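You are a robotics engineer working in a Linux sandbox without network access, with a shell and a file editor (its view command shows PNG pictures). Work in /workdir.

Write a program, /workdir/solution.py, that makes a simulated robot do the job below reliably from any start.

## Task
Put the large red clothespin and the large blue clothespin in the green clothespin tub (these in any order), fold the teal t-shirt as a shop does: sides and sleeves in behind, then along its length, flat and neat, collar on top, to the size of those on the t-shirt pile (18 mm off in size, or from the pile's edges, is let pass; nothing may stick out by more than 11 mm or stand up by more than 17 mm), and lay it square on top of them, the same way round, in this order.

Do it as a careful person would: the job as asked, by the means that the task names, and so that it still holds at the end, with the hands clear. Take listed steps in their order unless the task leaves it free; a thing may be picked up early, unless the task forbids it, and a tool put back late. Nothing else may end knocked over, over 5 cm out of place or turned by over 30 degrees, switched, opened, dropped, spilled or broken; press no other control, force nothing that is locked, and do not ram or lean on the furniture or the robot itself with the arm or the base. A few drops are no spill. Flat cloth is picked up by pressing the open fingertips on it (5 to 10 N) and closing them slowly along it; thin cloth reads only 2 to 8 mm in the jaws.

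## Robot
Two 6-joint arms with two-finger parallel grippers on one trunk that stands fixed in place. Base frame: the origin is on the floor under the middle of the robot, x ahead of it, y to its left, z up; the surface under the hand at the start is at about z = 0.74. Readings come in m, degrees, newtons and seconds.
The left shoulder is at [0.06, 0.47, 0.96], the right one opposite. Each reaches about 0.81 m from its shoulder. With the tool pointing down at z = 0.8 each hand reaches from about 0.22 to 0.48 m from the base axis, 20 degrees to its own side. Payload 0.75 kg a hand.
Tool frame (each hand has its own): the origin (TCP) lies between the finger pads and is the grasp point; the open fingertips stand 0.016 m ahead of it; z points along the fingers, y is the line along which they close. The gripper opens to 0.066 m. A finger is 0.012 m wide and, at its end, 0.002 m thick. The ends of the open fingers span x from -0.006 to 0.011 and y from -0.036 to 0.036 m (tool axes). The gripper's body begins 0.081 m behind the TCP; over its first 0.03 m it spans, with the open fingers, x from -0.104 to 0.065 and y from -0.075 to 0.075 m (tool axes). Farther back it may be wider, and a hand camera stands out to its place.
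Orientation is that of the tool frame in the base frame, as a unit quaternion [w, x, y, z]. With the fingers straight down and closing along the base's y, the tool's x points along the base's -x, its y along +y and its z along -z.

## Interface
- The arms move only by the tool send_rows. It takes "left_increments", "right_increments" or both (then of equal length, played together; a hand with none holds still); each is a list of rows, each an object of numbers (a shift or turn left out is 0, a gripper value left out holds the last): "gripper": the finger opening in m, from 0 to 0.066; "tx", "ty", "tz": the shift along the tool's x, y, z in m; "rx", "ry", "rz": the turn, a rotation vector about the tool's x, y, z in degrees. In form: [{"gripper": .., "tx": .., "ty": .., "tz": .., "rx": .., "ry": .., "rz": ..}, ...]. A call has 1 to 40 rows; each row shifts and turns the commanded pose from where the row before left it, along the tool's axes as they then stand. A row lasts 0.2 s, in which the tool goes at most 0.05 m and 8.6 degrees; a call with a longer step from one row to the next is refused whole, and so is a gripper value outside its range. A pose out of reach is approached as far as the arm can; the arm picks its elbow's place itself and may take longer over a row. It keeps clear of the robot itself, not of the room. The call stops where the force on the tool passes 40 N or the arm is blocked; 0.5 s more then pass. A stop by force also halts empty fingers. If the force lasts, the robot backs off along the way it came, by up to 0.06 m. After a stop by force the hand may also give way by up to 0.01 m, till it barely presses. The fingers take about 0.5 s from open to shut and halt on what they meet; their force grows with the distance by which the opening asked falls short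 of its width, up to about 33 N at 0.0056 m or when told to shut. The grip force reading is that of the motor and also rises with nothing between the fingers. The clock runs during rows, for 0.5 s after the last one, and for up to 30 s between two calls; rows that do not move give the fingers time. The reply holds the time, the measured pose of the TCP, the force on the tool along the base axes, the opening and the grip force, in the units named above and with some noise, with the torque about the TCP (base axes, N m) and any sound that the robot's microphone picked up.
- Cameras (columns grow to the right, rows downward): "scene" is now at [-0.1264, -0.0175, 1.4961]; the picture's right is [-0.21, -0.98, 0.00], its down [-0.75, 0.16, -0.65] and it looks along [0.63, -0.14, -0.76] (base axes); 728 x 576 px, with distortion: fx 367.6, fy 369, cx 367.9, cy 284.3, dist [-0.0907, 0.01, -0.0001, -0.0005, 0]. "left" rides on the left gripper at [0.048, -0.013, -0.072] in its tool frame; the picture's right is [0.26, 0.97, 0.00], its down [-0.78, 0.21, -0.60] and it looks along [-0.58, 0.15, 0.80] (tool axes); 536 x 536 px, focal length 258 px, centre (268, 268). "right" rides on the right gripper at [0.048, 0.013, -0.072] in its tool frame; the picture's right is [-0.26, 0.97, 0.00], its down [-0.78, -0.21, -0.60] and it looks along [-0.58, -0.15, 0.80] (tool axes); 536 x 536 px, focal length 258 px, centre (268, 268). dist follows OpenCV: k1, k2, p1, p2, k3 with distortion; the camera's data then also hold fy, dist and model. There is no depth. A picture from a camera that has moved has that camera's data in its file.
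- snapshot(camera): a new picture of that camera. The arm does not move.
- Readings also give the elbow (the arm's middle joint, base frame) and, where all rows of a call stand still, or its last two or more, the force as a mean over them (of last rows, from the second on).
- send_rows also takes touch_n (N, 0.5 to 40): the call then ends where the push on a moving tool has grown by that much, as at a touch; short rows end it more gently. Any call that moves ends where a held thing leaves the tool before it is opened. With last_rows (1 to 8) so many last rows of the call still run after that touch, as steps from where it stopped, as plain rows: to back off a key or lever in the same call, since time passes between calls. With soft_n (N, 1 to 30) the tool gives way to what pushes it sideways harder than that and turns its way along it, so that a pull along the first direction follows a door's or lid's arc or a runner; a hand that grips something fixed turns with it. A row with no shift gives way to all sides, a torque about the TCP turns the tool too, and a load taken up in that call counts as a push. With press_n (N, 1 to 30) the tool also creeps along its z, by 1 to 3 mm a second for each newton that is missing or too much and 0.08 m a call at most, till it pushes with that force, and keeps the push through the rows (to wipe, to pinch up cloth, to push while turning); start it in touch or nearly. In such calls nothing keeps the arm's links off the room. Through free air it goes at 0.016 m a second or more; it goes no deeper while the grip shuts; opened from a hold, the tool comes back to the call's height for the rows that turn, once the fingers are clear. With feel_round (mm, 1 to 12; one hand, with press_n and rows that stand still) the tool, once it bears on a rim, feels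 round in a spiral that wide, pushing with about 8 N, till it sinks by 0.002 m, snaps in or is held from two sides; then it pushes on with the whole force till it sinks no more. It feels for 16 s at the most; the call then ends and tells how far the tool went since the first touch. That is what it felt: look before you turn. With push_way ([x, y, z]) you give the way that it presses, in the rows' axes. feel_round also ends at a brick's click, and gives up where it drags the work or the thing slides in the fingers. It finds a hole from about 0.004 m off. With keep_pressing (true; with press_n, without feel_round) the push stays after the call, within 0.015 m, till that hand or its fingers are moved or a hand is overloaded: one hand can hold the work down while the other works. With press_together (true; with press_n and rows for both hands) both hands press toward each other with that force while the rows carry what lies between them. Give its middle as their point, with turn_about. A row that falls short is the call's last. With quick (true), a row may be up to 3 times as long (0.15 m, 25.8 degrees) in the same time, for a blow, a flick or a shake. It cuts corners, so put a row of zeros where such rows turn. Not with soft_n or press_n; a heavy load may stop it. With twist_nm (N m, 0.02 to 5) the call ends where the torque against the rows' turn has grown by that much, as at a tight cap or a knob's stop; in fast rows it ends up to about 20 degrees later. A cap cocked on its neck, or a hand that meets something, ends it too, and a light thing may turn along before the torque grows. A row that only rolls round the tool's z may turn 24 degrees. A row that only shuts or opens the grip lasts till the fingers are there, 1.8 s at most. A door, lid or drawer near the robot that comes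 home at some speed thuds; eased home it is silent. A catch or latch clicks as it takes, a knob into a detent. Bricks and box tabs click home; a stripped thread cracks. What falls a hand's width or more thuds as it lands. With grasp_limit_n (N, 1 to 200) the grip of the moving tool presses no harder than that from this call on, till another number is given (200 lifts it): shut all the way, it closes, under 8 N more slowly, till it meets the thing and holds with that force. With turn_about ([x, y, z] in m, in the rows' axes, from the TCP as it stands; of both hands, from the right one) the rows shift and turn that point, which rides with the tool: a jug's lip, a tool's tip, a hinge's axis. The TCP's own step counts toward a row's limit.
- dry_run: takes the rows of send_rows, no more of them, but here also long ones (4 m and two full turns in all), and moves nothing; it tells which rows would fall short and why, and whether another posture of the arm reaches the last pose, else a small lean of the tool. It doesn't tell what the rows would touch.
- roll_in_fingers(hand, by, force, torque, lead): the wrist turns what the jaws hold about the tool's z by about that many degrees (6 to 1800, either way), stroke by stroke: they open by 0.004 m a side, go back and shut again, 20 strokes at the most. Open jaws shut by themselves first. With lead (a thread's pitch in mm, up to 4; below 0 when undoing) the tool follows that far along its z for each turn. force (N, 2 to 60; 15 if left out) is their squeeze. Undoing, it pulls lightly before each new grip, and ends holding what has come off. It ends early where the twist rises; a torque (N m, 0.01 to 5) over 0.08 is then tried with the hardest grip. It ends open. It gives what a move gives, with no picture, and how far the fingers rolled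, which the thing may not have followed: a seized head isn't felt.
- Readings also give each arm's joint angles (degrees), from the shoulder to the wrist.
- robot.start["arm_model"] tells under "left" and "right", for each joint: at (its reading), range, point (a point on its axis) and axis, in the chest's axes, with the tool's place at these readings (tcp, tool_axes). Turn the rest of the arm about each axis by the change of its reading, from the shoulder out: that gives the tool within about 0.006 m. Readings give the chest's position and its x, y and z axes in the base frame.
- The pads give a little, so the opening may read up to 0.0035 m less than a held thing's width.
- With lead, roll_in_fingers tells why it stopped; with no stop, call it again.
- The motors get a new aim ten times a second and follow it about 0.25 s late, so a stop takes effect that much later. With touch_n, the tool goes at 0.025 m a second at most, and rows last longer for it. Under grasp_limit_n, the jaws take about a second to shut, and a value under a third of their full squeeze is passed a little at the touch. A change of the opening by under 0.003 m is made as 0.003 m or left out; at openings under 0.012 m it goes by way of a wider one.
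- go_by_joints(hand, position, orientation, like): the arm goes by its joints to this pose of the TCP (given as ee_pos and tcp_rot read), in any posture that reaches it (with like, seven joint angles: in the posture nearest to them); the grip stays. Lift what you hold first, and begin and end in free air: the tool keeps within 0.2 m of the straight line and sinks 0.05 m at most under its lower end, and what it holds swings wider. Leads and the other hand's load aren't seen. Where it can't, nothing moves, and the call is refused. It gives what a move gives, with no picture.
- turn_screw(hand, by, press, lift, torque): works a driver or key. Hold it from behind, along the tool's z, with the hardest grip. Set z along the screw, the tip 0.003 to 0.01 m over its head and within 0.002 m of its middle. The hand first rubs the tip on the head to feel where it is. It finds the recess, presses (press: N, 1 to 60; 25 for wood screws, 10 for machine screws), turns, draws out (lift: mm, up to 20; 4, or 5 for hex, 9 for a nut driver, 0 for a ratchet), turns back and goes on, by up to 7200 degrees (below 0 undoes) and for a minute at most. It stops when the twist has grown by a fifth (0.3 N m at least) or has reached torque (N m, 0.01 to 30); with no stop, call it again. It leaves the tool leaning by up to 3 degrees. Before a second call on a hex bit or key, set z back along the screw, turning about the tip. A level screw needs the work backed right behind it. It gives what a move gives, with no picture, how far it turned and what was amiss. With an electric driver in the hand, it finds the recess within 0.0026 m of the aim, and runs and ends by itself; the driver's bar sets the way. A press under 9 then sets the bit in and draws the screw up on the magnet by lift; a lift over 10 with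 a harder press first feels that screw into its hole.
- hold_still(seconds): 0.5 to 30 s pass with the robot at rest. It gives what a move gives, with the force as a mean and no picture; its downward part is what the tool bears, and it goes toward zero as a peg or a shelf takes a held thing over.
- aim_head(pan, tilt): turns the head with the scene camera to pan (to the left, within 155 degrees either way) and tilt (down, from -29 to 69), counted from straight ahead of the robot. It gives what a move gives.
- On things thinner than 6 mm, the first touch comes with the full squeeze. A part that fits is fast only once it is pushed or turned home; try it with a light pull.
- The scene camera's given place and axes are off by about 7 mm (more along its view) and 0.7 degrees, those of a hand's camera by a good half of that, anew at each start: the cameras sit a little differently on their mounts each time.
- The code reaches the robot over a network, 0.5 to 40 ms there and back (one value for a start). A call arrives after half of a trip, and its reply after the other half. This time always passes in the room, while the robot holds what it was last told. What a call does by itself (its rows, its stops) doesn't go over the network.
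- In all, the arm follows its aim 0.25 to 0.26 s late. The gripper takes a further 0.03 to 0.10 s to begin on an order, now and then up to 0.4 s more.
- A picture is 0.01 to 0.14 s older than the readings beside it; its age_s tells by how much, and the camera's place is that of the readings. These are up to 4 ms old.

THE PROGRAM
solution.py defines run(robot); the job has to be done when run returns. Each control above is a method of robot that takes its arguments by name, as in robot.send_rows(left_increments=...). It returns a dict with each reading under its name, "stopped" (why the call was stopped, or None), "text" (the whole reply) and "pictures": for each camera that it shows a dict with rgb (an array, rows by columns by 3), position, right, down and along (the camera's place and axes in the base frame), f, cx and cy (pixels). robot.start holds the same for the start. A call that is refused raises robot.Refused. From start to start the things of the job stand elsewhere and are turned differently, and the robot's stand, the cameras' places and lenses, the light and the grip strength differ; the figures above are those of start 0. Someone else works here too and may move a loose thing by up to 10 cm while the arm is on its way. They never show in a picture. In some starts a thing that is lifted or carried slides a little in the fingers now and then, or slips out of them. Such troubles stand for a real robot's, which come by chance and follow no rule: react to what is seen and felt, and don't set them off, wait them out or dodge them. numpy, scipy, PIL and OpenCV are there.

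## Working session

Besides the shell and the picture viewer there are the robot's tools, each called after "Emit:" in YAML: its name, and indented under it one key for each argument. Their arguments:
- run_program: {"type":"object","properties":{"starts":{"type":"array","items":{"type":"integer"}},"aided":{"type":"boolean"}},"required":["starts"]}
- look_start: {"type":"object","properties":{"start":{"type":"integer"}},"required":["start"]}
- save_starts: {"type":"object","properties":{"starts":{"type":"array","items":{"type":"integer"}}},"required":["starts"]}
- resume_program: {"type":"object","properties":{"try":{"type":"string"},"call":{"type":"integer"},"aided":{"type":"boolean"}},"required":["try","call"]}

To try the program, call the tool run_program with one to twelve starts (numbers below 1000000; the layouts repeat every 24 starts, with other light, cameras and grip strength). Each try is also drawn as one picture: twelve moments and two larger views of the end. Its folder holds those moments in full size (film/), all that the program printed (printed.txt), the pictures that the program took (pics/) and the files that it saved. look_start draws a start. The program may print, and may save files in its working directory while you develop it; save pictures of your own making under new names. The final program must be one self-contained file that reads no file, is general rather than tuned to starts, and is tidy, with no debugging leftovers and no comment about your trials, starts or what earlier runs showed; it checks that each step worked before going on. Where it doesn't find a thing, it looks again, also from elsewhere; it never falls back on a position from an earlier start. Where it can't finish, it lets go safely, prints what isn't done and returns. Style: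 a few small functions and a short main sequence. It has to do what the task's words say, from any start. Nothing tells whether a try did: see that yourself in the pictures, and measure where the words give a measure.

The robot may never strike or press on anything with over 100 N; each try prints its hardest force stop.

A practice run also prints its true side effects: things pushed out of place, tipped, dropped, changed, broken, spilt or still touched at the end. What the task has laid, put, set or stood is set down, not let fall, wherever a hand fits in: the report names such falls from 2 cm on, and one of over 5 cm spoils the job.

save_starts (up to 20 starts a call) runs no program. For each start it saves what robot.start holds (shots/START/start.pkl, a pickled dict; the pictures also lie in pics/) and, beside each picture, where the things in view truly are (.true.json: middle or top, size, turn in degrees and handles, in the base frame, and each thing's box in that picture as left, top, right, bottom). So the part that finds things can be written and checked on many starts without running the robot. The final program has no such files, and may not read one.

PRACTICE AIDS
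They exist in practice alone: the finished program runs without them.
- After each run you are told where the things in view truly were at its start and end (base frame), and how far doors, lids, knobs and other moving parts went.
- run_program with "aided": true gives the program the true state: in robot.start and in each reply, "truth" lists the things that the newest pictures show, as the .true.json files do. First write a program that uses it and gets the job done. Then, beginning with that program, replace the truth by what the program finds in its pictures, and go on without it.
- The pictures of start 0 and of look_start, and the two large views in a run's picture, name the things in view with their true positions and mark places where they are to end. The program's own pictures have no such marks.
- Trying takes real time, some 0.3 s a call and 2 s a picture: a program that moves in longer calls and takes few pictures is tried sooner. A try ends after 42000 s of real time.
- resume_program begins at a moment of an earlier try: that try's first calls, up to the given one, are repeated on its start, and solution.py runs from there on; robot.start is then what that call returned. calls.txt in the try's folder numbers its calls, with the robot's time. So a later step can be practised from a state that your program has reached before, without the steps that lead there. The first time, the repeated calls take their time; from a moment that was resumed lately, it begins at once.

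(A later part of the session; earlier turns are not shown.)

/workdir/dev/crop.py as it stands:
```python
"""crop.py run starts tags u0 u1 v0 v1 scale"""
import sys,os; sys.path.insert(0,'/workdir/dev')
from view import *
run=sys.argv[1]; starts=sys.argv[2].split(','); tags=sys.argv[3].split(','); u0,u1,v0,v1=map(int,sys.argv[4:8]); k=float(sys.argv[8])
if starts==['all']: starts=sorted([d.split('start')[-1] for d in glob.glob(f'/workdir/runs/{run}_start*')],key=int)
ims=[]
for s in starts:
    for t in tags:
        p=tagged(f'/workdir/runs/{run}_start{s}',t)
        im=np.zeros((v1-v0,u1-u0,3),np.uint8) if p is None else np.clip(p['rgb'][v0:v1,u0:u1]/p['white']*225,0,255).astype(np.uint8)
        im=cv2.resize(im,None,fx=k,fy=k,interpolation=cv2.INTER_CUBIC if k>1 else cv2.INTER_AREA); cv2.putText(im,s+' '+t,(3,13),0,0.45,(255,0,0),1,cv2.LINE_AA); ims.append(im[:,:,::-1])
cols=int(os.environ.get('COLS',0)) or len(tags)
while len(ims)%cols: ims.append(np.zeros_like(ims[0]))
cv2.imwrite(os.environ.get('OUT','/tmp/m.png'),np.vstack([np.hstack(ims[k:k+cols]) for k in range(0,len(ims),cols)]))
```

View /tmp/m.png

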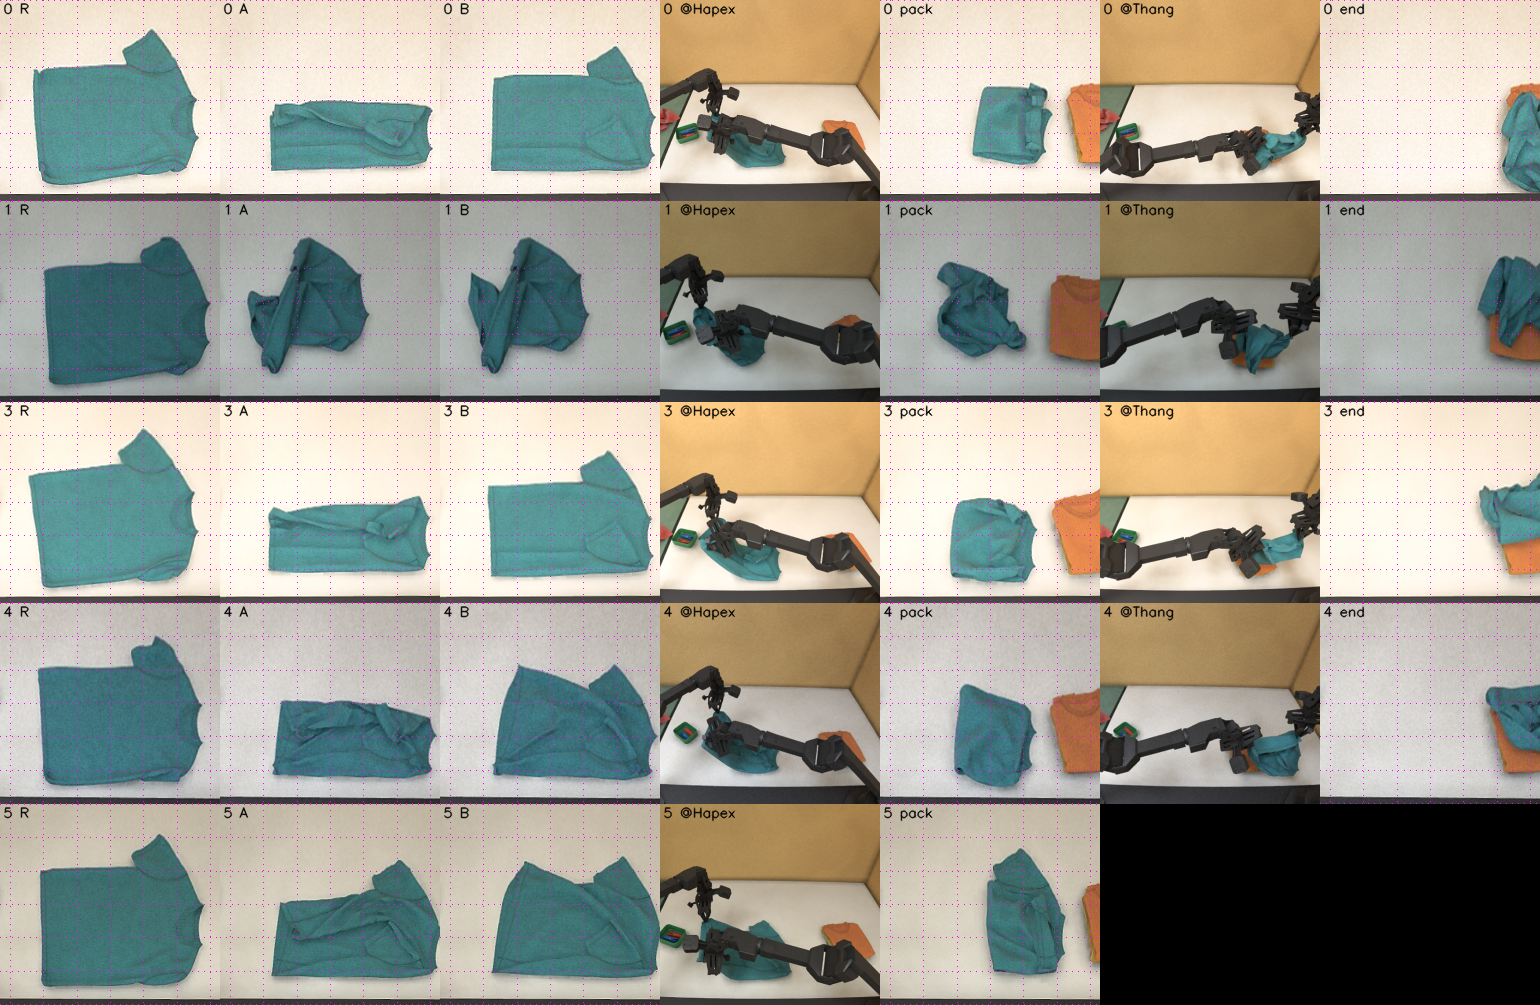

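```bash
cd /workdir && OUT=/tmp/m1.png COLS=3 python3 dev/crop.py 023 0,3,4,5,10,15,16,17 side0 0 536 250 480 0.95; python3 -c "
import cv2; im=cv2.imread('/tmp/m1.png'); cv2.imwrite('/tmp/m1.png',im[::-1,::-1])"; sed -n 347,454p runs/014_start0/solution.py
```

```text
def first_side(A, pic, near, y0, along):
    C = cloth(pic); o, ang = edge_line(C, -90, 1); u, v = unit(ang), unit(ang + 90)
    o = o - v * 0.1725; neck = collar(C, o, u, v); vs = np.clip((neck - o) @ v, -0.015, 0.015) + W / 2 + 0.002; vh = W / 2 - 0.003
    inset = 0.010 if along else 0.014
    pts = {'left': o + v * vh + u * (ends(C, o, u, v, vh)[0] + inset), 'right': o + v * vs + u * (ends(C, o, u, v, vs)[1] - inset - 0.003)}
    yaws = {h: ang + 90 - (0 if along else 90 * s) for h, s in SIDE.items()}
    if along: yaws['right'] -= 20
    P = {h: square(h, at(p, 0.76), yaws[h]) for h, p in pts.items()}
    pinch(A, P, 0.036, scene=pic, tag='B')
    span = np.linalg.norm(pts['left'] - pts['right']) + (-0.012 if along else 0.008); m = (pts['left'] + pts['right']) / 2; y0 -= span / 2
    yaws = {h: y - (ang + 90) for h, y in yaws.items()}
    A.play({**pair([m[0] - 0.04, m[1]], span, ang + 180, 0.90, yaws), 'step': 0.035}, pair([0.52, y0], span, 90, 1.15, yaws), pair([0.68, y0], span, 90, 1.17, yaws, 20), dict(rows=2))
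    A.snap(tag='Bhang')
    A.play(*[{**pair([near + x, y0], span, 90, z, yaws), 'step': 0.035} for x, z in ((0.33, 1.07), (0.16, 0.90), (0.04, 0.795), (0, 0.772))])
    let_go(A, 0.022)
    return A.snap(tag='B')

def second_side(A, pic, var):
    C = cloth(pic); o, ang = edge_line(C, -90, -1, 0.05, 0.36); u, v = unit(ang), unit(ang + 90); print('near edge', o, ang)
    collar(C, o, u, v)
    corner, cuff = tip(C[(C - o) @ u < 0.15], v - u, 0.006), tip(C[(C - o) @ u > 0.2], unit(ang + 80), 0.004)
    ring = C[abs(np.linalg.norm(C - cuff, axis=1) - 0.07) < 0.003]; top = heading(cuff - tip(ring, u, 0.003)); print('corner', corner, 'cuff', cuff, top)
    pts = {'left': corner - v * 0.012 + u * 0.010, 'right': cuff - unit(top) * 0.020 + unit(top + 90) * 0.009}
    yaw0 = {'left': ang + (0 if var == 2 else 90), 'right': top}
    inner = {'left': (0.018 if var == 2 else 0.0) + 0.006, 'right': -0.003}
    P = {h: square(h, at(p, 0.76), yaw0[h]) for h, p in pts.items()}
    pinch(A, P, 0.036, scene=pic, tag='A')
    turn = {'left': -170 - yaw0['left'] if var == 1 else 0, 'right': (180 - 2 * (top - ang - 90)) if var >= 1 else -2 * (top - ang - 90)}
    legs = []
    for t in (0.15, 0.35, 0.55, 0.75, 0.9, 1.0):
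        leg = {'step': 0.03}
        for h, p in pts.items():
            d = (p - o) @ v - (W - (0.008 if h == 'left' else 0)); flap = d - inner[h]
            travel = d + flap - 0.008
            q = p + A.off[h] - v * travel * (1 - np.cos(np.pi * t)) / 2
            leg[h] = reach(h, at(q, 0.758 + 0.012 * t + 0.8 * flap * np.sin(np.pi * t)), yaw0[h] + turn[h] * t)
        legs.append(leg)
    A.play(*legs)
    A.snap(tag='Ahold')
    let_go(A, 0.022)
    return A.snap(tag='A')

def hem_over(A, pic, var, ys):
    C = cloth(pic, TABLE + 0.008); o, ang, half, length = strip_frame(C, -90, 0.04, 0.36); print('strip', o, ang, half, length)
    u, v = unit(ang), unit(ang + 90); hem = C[(C - o) @ u < 0.1]
    corners = {h: tip(hem, v * s - u, 0.006) for h, s in SIDE.items()}; print('corners', corners)
    pts = {h: corners[h] + u * 0.014 - v * s * 0.010 for h, s in SIDE.items()}
    yaw0 = {'left': ang, 'right': ang + 180}
    turn = lambda h, t: var * (180 * np.clip((t - 0.5) / 0.4, 0, 1) if h == 'left' else -180 * np.clip((t - 0.15) / 0.45, 0, 1))
    P = {h: square(h, at(p, 0.76), yaw0[h]) for h, p in pts.items()}
    pinch(A, P, 0.04, scene=pic, tag='H', thick=0.008)
    uin = 0.012
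    span = np.linalg.norm(pts['left'] - pts['right']) - 0.008; m = (pts['left'] + pts['right']) / 2
    line = lambda y: m + u * (y - m[1]) / u[1]
    def leg(p, z, t, step=0.03):
        return {**{h: reach(h, at(p + A.off[h] + v * s * span / 2, z), yaw0[h] + turn(h, t)) for h, s in SIDE.items()}, 'step': step}
    flap = 0.48 - L - 0.005 - uin; fold = ys + 0.21
    A.play(leg(line((m[1] + fold) / 2), 0.86, 0.2), leg(line(fold + 0.005), 0.76 + flap + 0.005, 0.5), dict(rows=1))
    apex = A.snap(tag='Hapex'); neck = at(A.truth['neck'], 0) + u * 0.013; print('neck', neck, tip(cloth(apex), u, 0.004))
    end = neck - u * (0.028 + uin)
    A.play(leg(end - u * flap * 0.62, 0.76 + flap * 0.78, 0.65), leg(end - u * flap * 0.22, 0.77 + flap * 0.36, 0.9), leg(end - u * 0.01, 0.80, 1, 0.02), leg(end, 0.778, 1, 0.02))
    let_go(A, 0.025)
    return A.snap(tag='H')

def push_pile(A, c, yaw, goal, gyaw, tilt):
    turn = np.radians(gyaw - yaw); mean = (yaw + gyaw) / 2
    step = (goal - c) / np.sinc(turn / 2 / np.pi)
    du, dv = step @ unit(mean), step @ unit(mean + 90); s = np.sign(dv)
    if abs(dv) < 0.01: return
    e = np.clip((0.008 * turn - s * W / 2 * du) / dv, -0.06, 0.06); print('push', du, dv, turn, e)
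    poses = []
    for t, back in [(0, 0.035)] + [(t, 0.004) for t in np.linspace(0, 1, 8)]:
        a = yaw + t * (gyaw - yaw); m = (yaw + a) / 2
        p = c + (unit(m) * du + unit(m + 90) * dv) * t * np.sinc(t * turn / 2 / np.pi) + unit(a) * e - unit(a + 90) * s * (W / 2 + back + 0.012)
        poses.append(landed(pose_at(p, a + 90, tilt, a + 90 * s), 0, TABLE + 0.010))
    A.play(dict(right=moved('right', poses[0], UP * 0.12), right_grip=0.066), dict(right=poses[0], step=0.03), *[dict(right=p, step=0.02) for p in poses[1:]],
           dict(right=shifted(poses[-1], -unit(gyaw + 90) * s * 0.025)), dict(right=moved('right', poses[-1], UP * 0.12 - unit(gyaw + 90) * s * 0.025)))

def see_pile(A, tag):
    A.play(dict(right=reach('right', [0.60, -0.60, 1.12], 0)))
    pic = A.snap(tag=tag); c, yaw, a, b = pile_of(pic); print('pile', c, yaw, a, b)
    return c, yaw, pic

def transfer(A, pic, c, pyaw, var):
    C = cloth(pic, TABLE + 0.012); o, ang, half, length = strip_frame(C, 90, 0.06, 0.17); print('pack', o, ang, half, length)
    u, v = unit(ang), unit(ang + 90); mid = o + u * (((C - o) @ u).min())
    pts = {}
    for h, s in SIDE.items():
        if var == 2:
            across = s * (half - 0.018); pts[h] = o + v * across + u * (ends(C, o, u, v, across)[0] + 0.016)
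        else:
            along = ends(C, o, u, v, s * (half - 0.018))[0] + 0.022; pts[h] = o + u * along + v * s * (max(s * np.array(ends(C, o, v, u, along))) - 0.014)
    yaw0 = {'left': ang - 90, 'right': ang - 90} if var == 2 else {'left': ang - 180, 'right': ang}
    turn = {'left': 90, 'right': -225} if var == 1 else {'left': -90, 'right': -90}
    P = {h: square(h, at(p, 0.76), yaw0[h]) for h, p in pts.items()}
    if var == 2: P['left'] = moved('left', pose_at(P['left'][:3], yaw0['left'], 20))
    pinch(A, P, 0.056, scene=pic, tag='T', thick=0.016)
    span = np.linalg.norm(pts['left'] - pts['right']) - (0 if var == 2 else 0.012); m = (pts['left'] + pts['right']) / 2
    hang = ((C - m) @ u).max() - (0.02 if var == 2 else 0); w = unit(pyaw); print('hang', hang, 'span', span)
    def leg(p, z, a, t, step=0.03):
        return {**{h: moved(h, pose_at(at(at(p, 0) + unit(a) * s * span / 2, z), yaw0[h] + turn[h] * t, 20 if var and h == 'left' else 0, a + 180)) for h, s in SIDE.items()}, 'step': step}
    a0, a1 = ang + 90, pyaw + 90; start = c - w * (L / 2 + 0.005); top = 0.782 + 0.016
    A.play(leg(m + u * 0.03, 0.85, a0, 0.05), leg(m + u * 0.10, 0.77 + hang, a0, 0.2), leg(m + u * 0.08, top + hang + 0.04, (2 * a0 + a1) / 3, 0.4), leg([0.38, -0.05], top + hang + 0.05, (a0 + 3 * a1) / 4, 0.6), leg(start, top + hang + 0.03, a1, 0.8), dict(rows=2))
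    A.snap(tag='Thang')
    A.play(*[leg(start + w * (hang + 0.005) * x, top + 0.014 + hang * z, a1, t, 0.02) for x, z, t in ((0.02, 0.95, 0.8), (0.3, 0.78, 0.87), (0.62, 0.5, 0.94), (0.9, 0.18, 1), (1.0, 0.0, 1))])
    A.snap(tag='Tlaid'); [A.snap(h, 'Tlaid' + h[0]) for h in HANDS]
    let_go(A, 0.035)
```

View /tmp/m1.png

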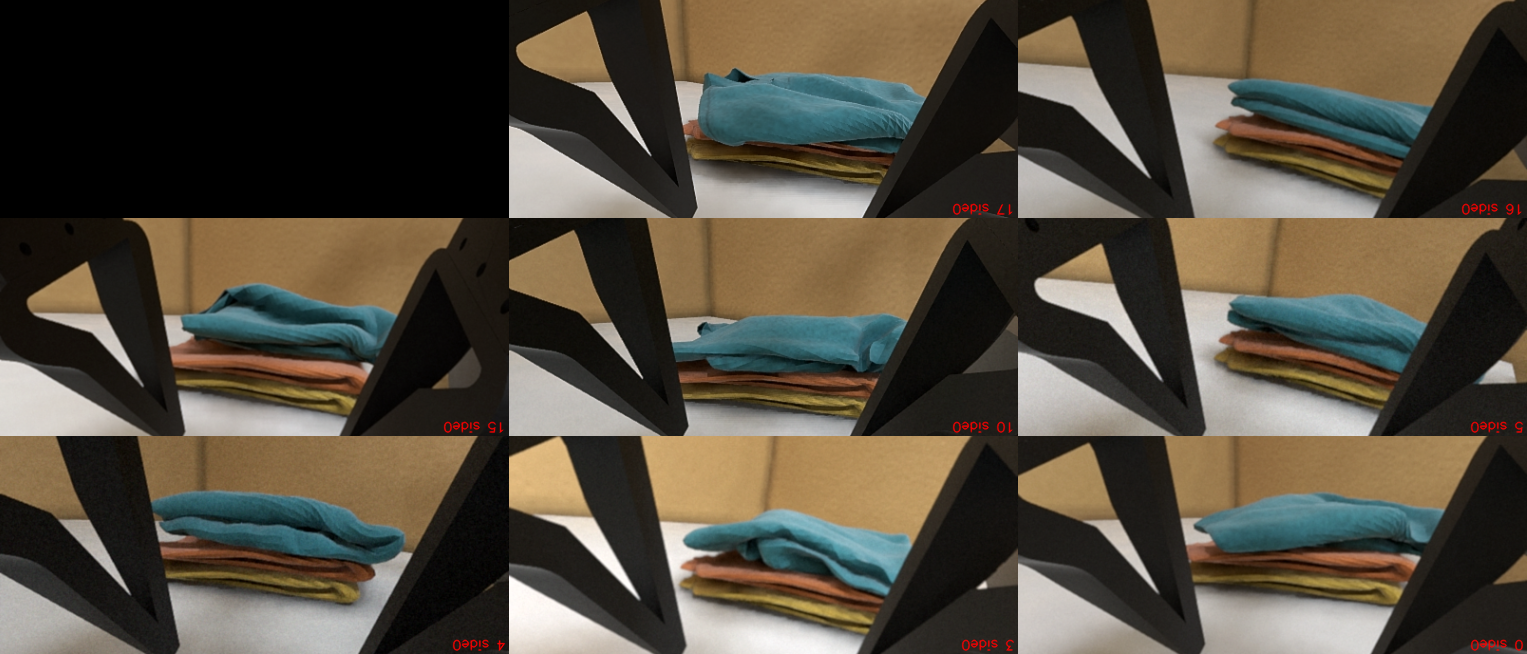

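```bash
cd /workdir && COLS=6 python3 dev/view.py 019 0,1,3,4,5 strip,@M1,@M2,@M3,pack,end 0.2 0.7 -0.42 0.38 0.003; cp /tmp/m.png /tmp/m2.png; COLS=6 python3 dev/view.py 018 0,1,3,4,5 strip,@up,@Z1,@Z2,end,back 0.2 0.7 -0.42 0.38 0.003
```

```text
(no output)
```

View /tmp/m2.png

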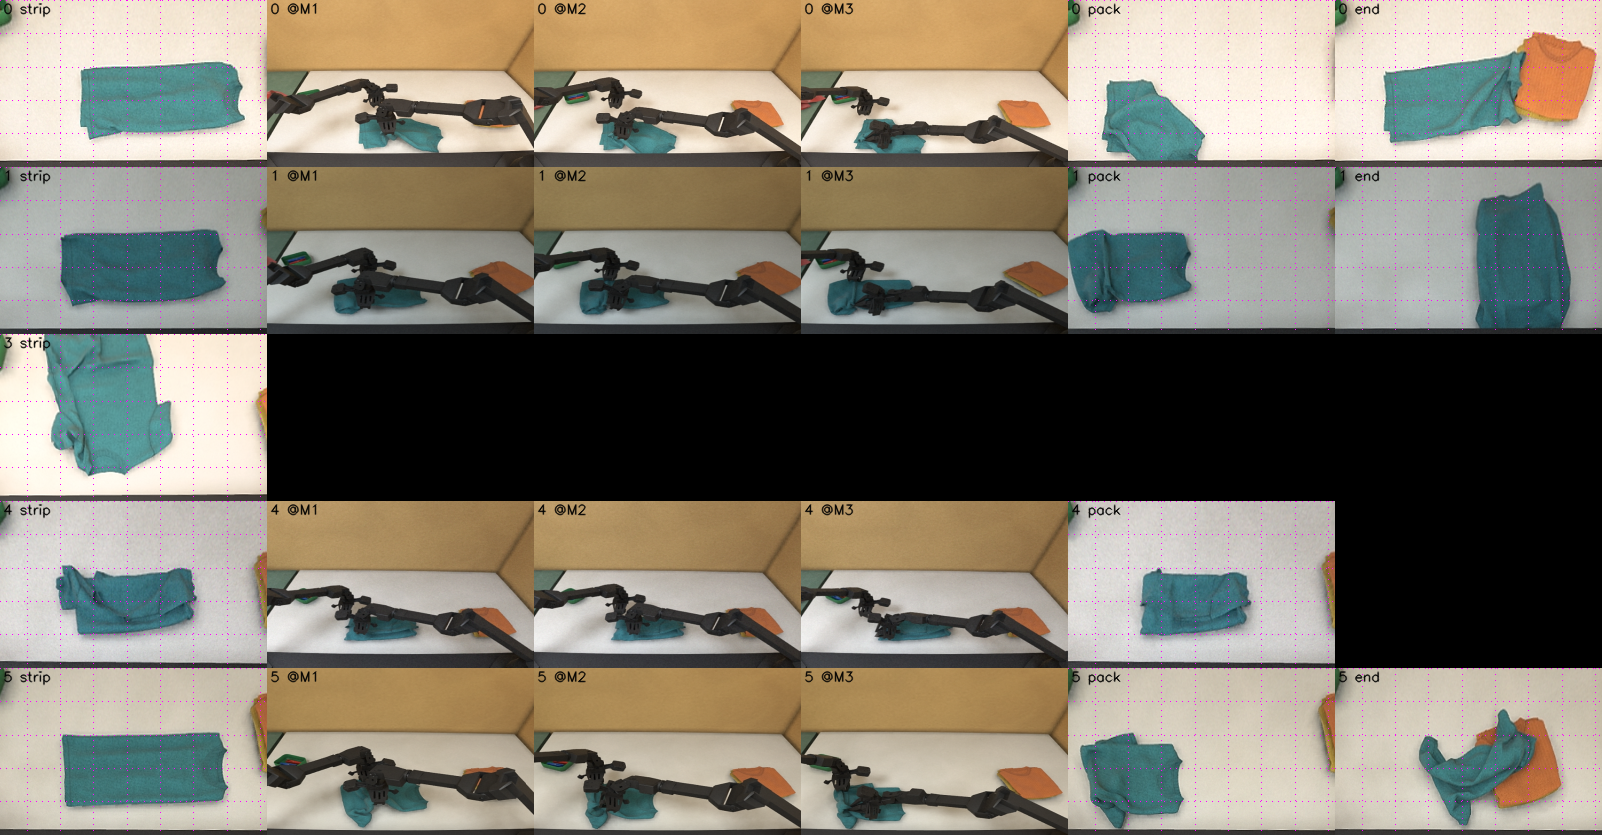

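View /tmp/m.png

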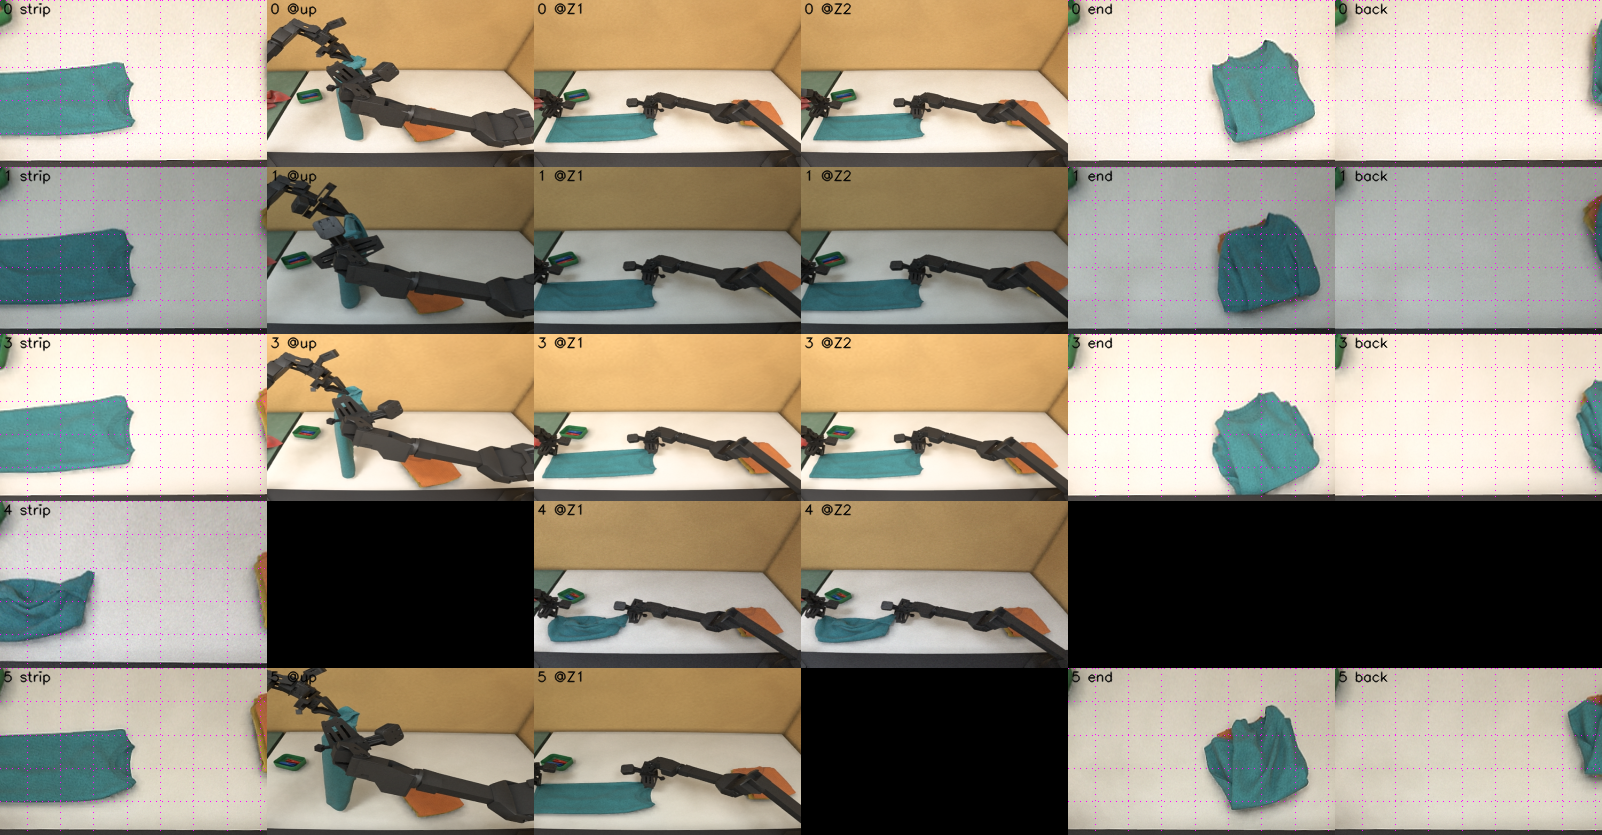

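```bash
cd /workdir && COLS=3 python3 dev/crop.py 023 16 foldsidesR0,foldsidesL0,takemiddleR0,takemiddleL0,laybysideR0,laybyhemL0 0 536 0 536 0.95; grep 'layout' runs/023_start16/log.txt | cut -c1-220
```

```text
#40 snap scene layout0 own=[[0.531, -0.161, 0.743], [0.47, -0.171, 0.741], [0.474, 0.015, 0.741], [0.582, -0.176, 0.745]] neck=[0.584, -0.144, 0.742] open=0.22 top=0.819  [ 0.017 -0.005  0.   ]
#52 snap scene layout1 own=[[0.592, -0.136, 0.742], [0.548, 0.193, 0.753], [0.263, 0.221, 0.751], [0.35, -0.241, 0.741]] neck=[0.451, 0.024, 0.749] open=0.61 top=0.772  [ 0.014 -0.005  0.   ]
#60 snap scene layout2 own=[[0.686, -0.156, 0.749], [0.685, 0.171, 0.751], [0.356, 0.208, 0.748], [0.318, -0.153, 0.741]] neck=[0.223, 0.021, 0.742] open=0.94 top=0.772  [ 0.017 -0.005  0.   ]
#69 snap scene layout3 own=[[0.581, 0.234, 0.746], [0.265, 0.217, 0.751], [0.299, -0.127, 0.748], [0.694, -0.122, 0.749]] neck=[0.439, -0.24, 0.742] open=0.91 top=0.771  [ 0.016 -0.004  0.   ]
```

View /tmp/m.png

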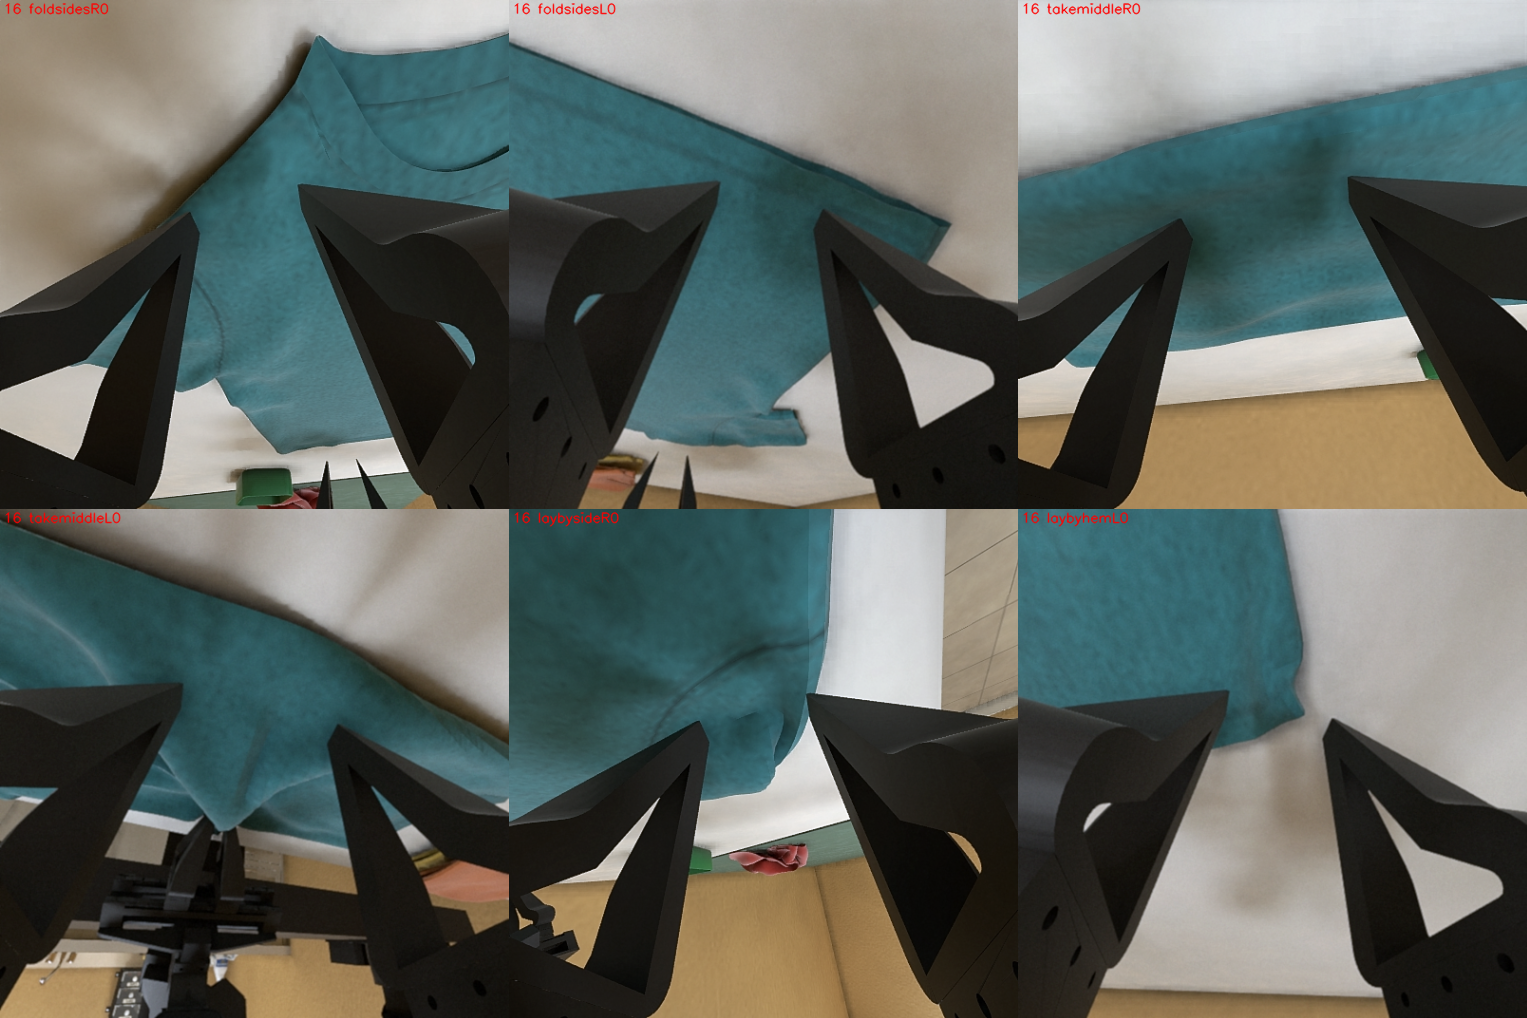

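```bash
cd /workdir && COLS=8 python3 dev/view.py 023 1,3,5,6,7,10,17 @spread0,layout1,layout2,layout3,layout4,layout5,layout6,layout7 0.17 0.8 -0.36 0.4 0.0038
```

```text
(no output)
```

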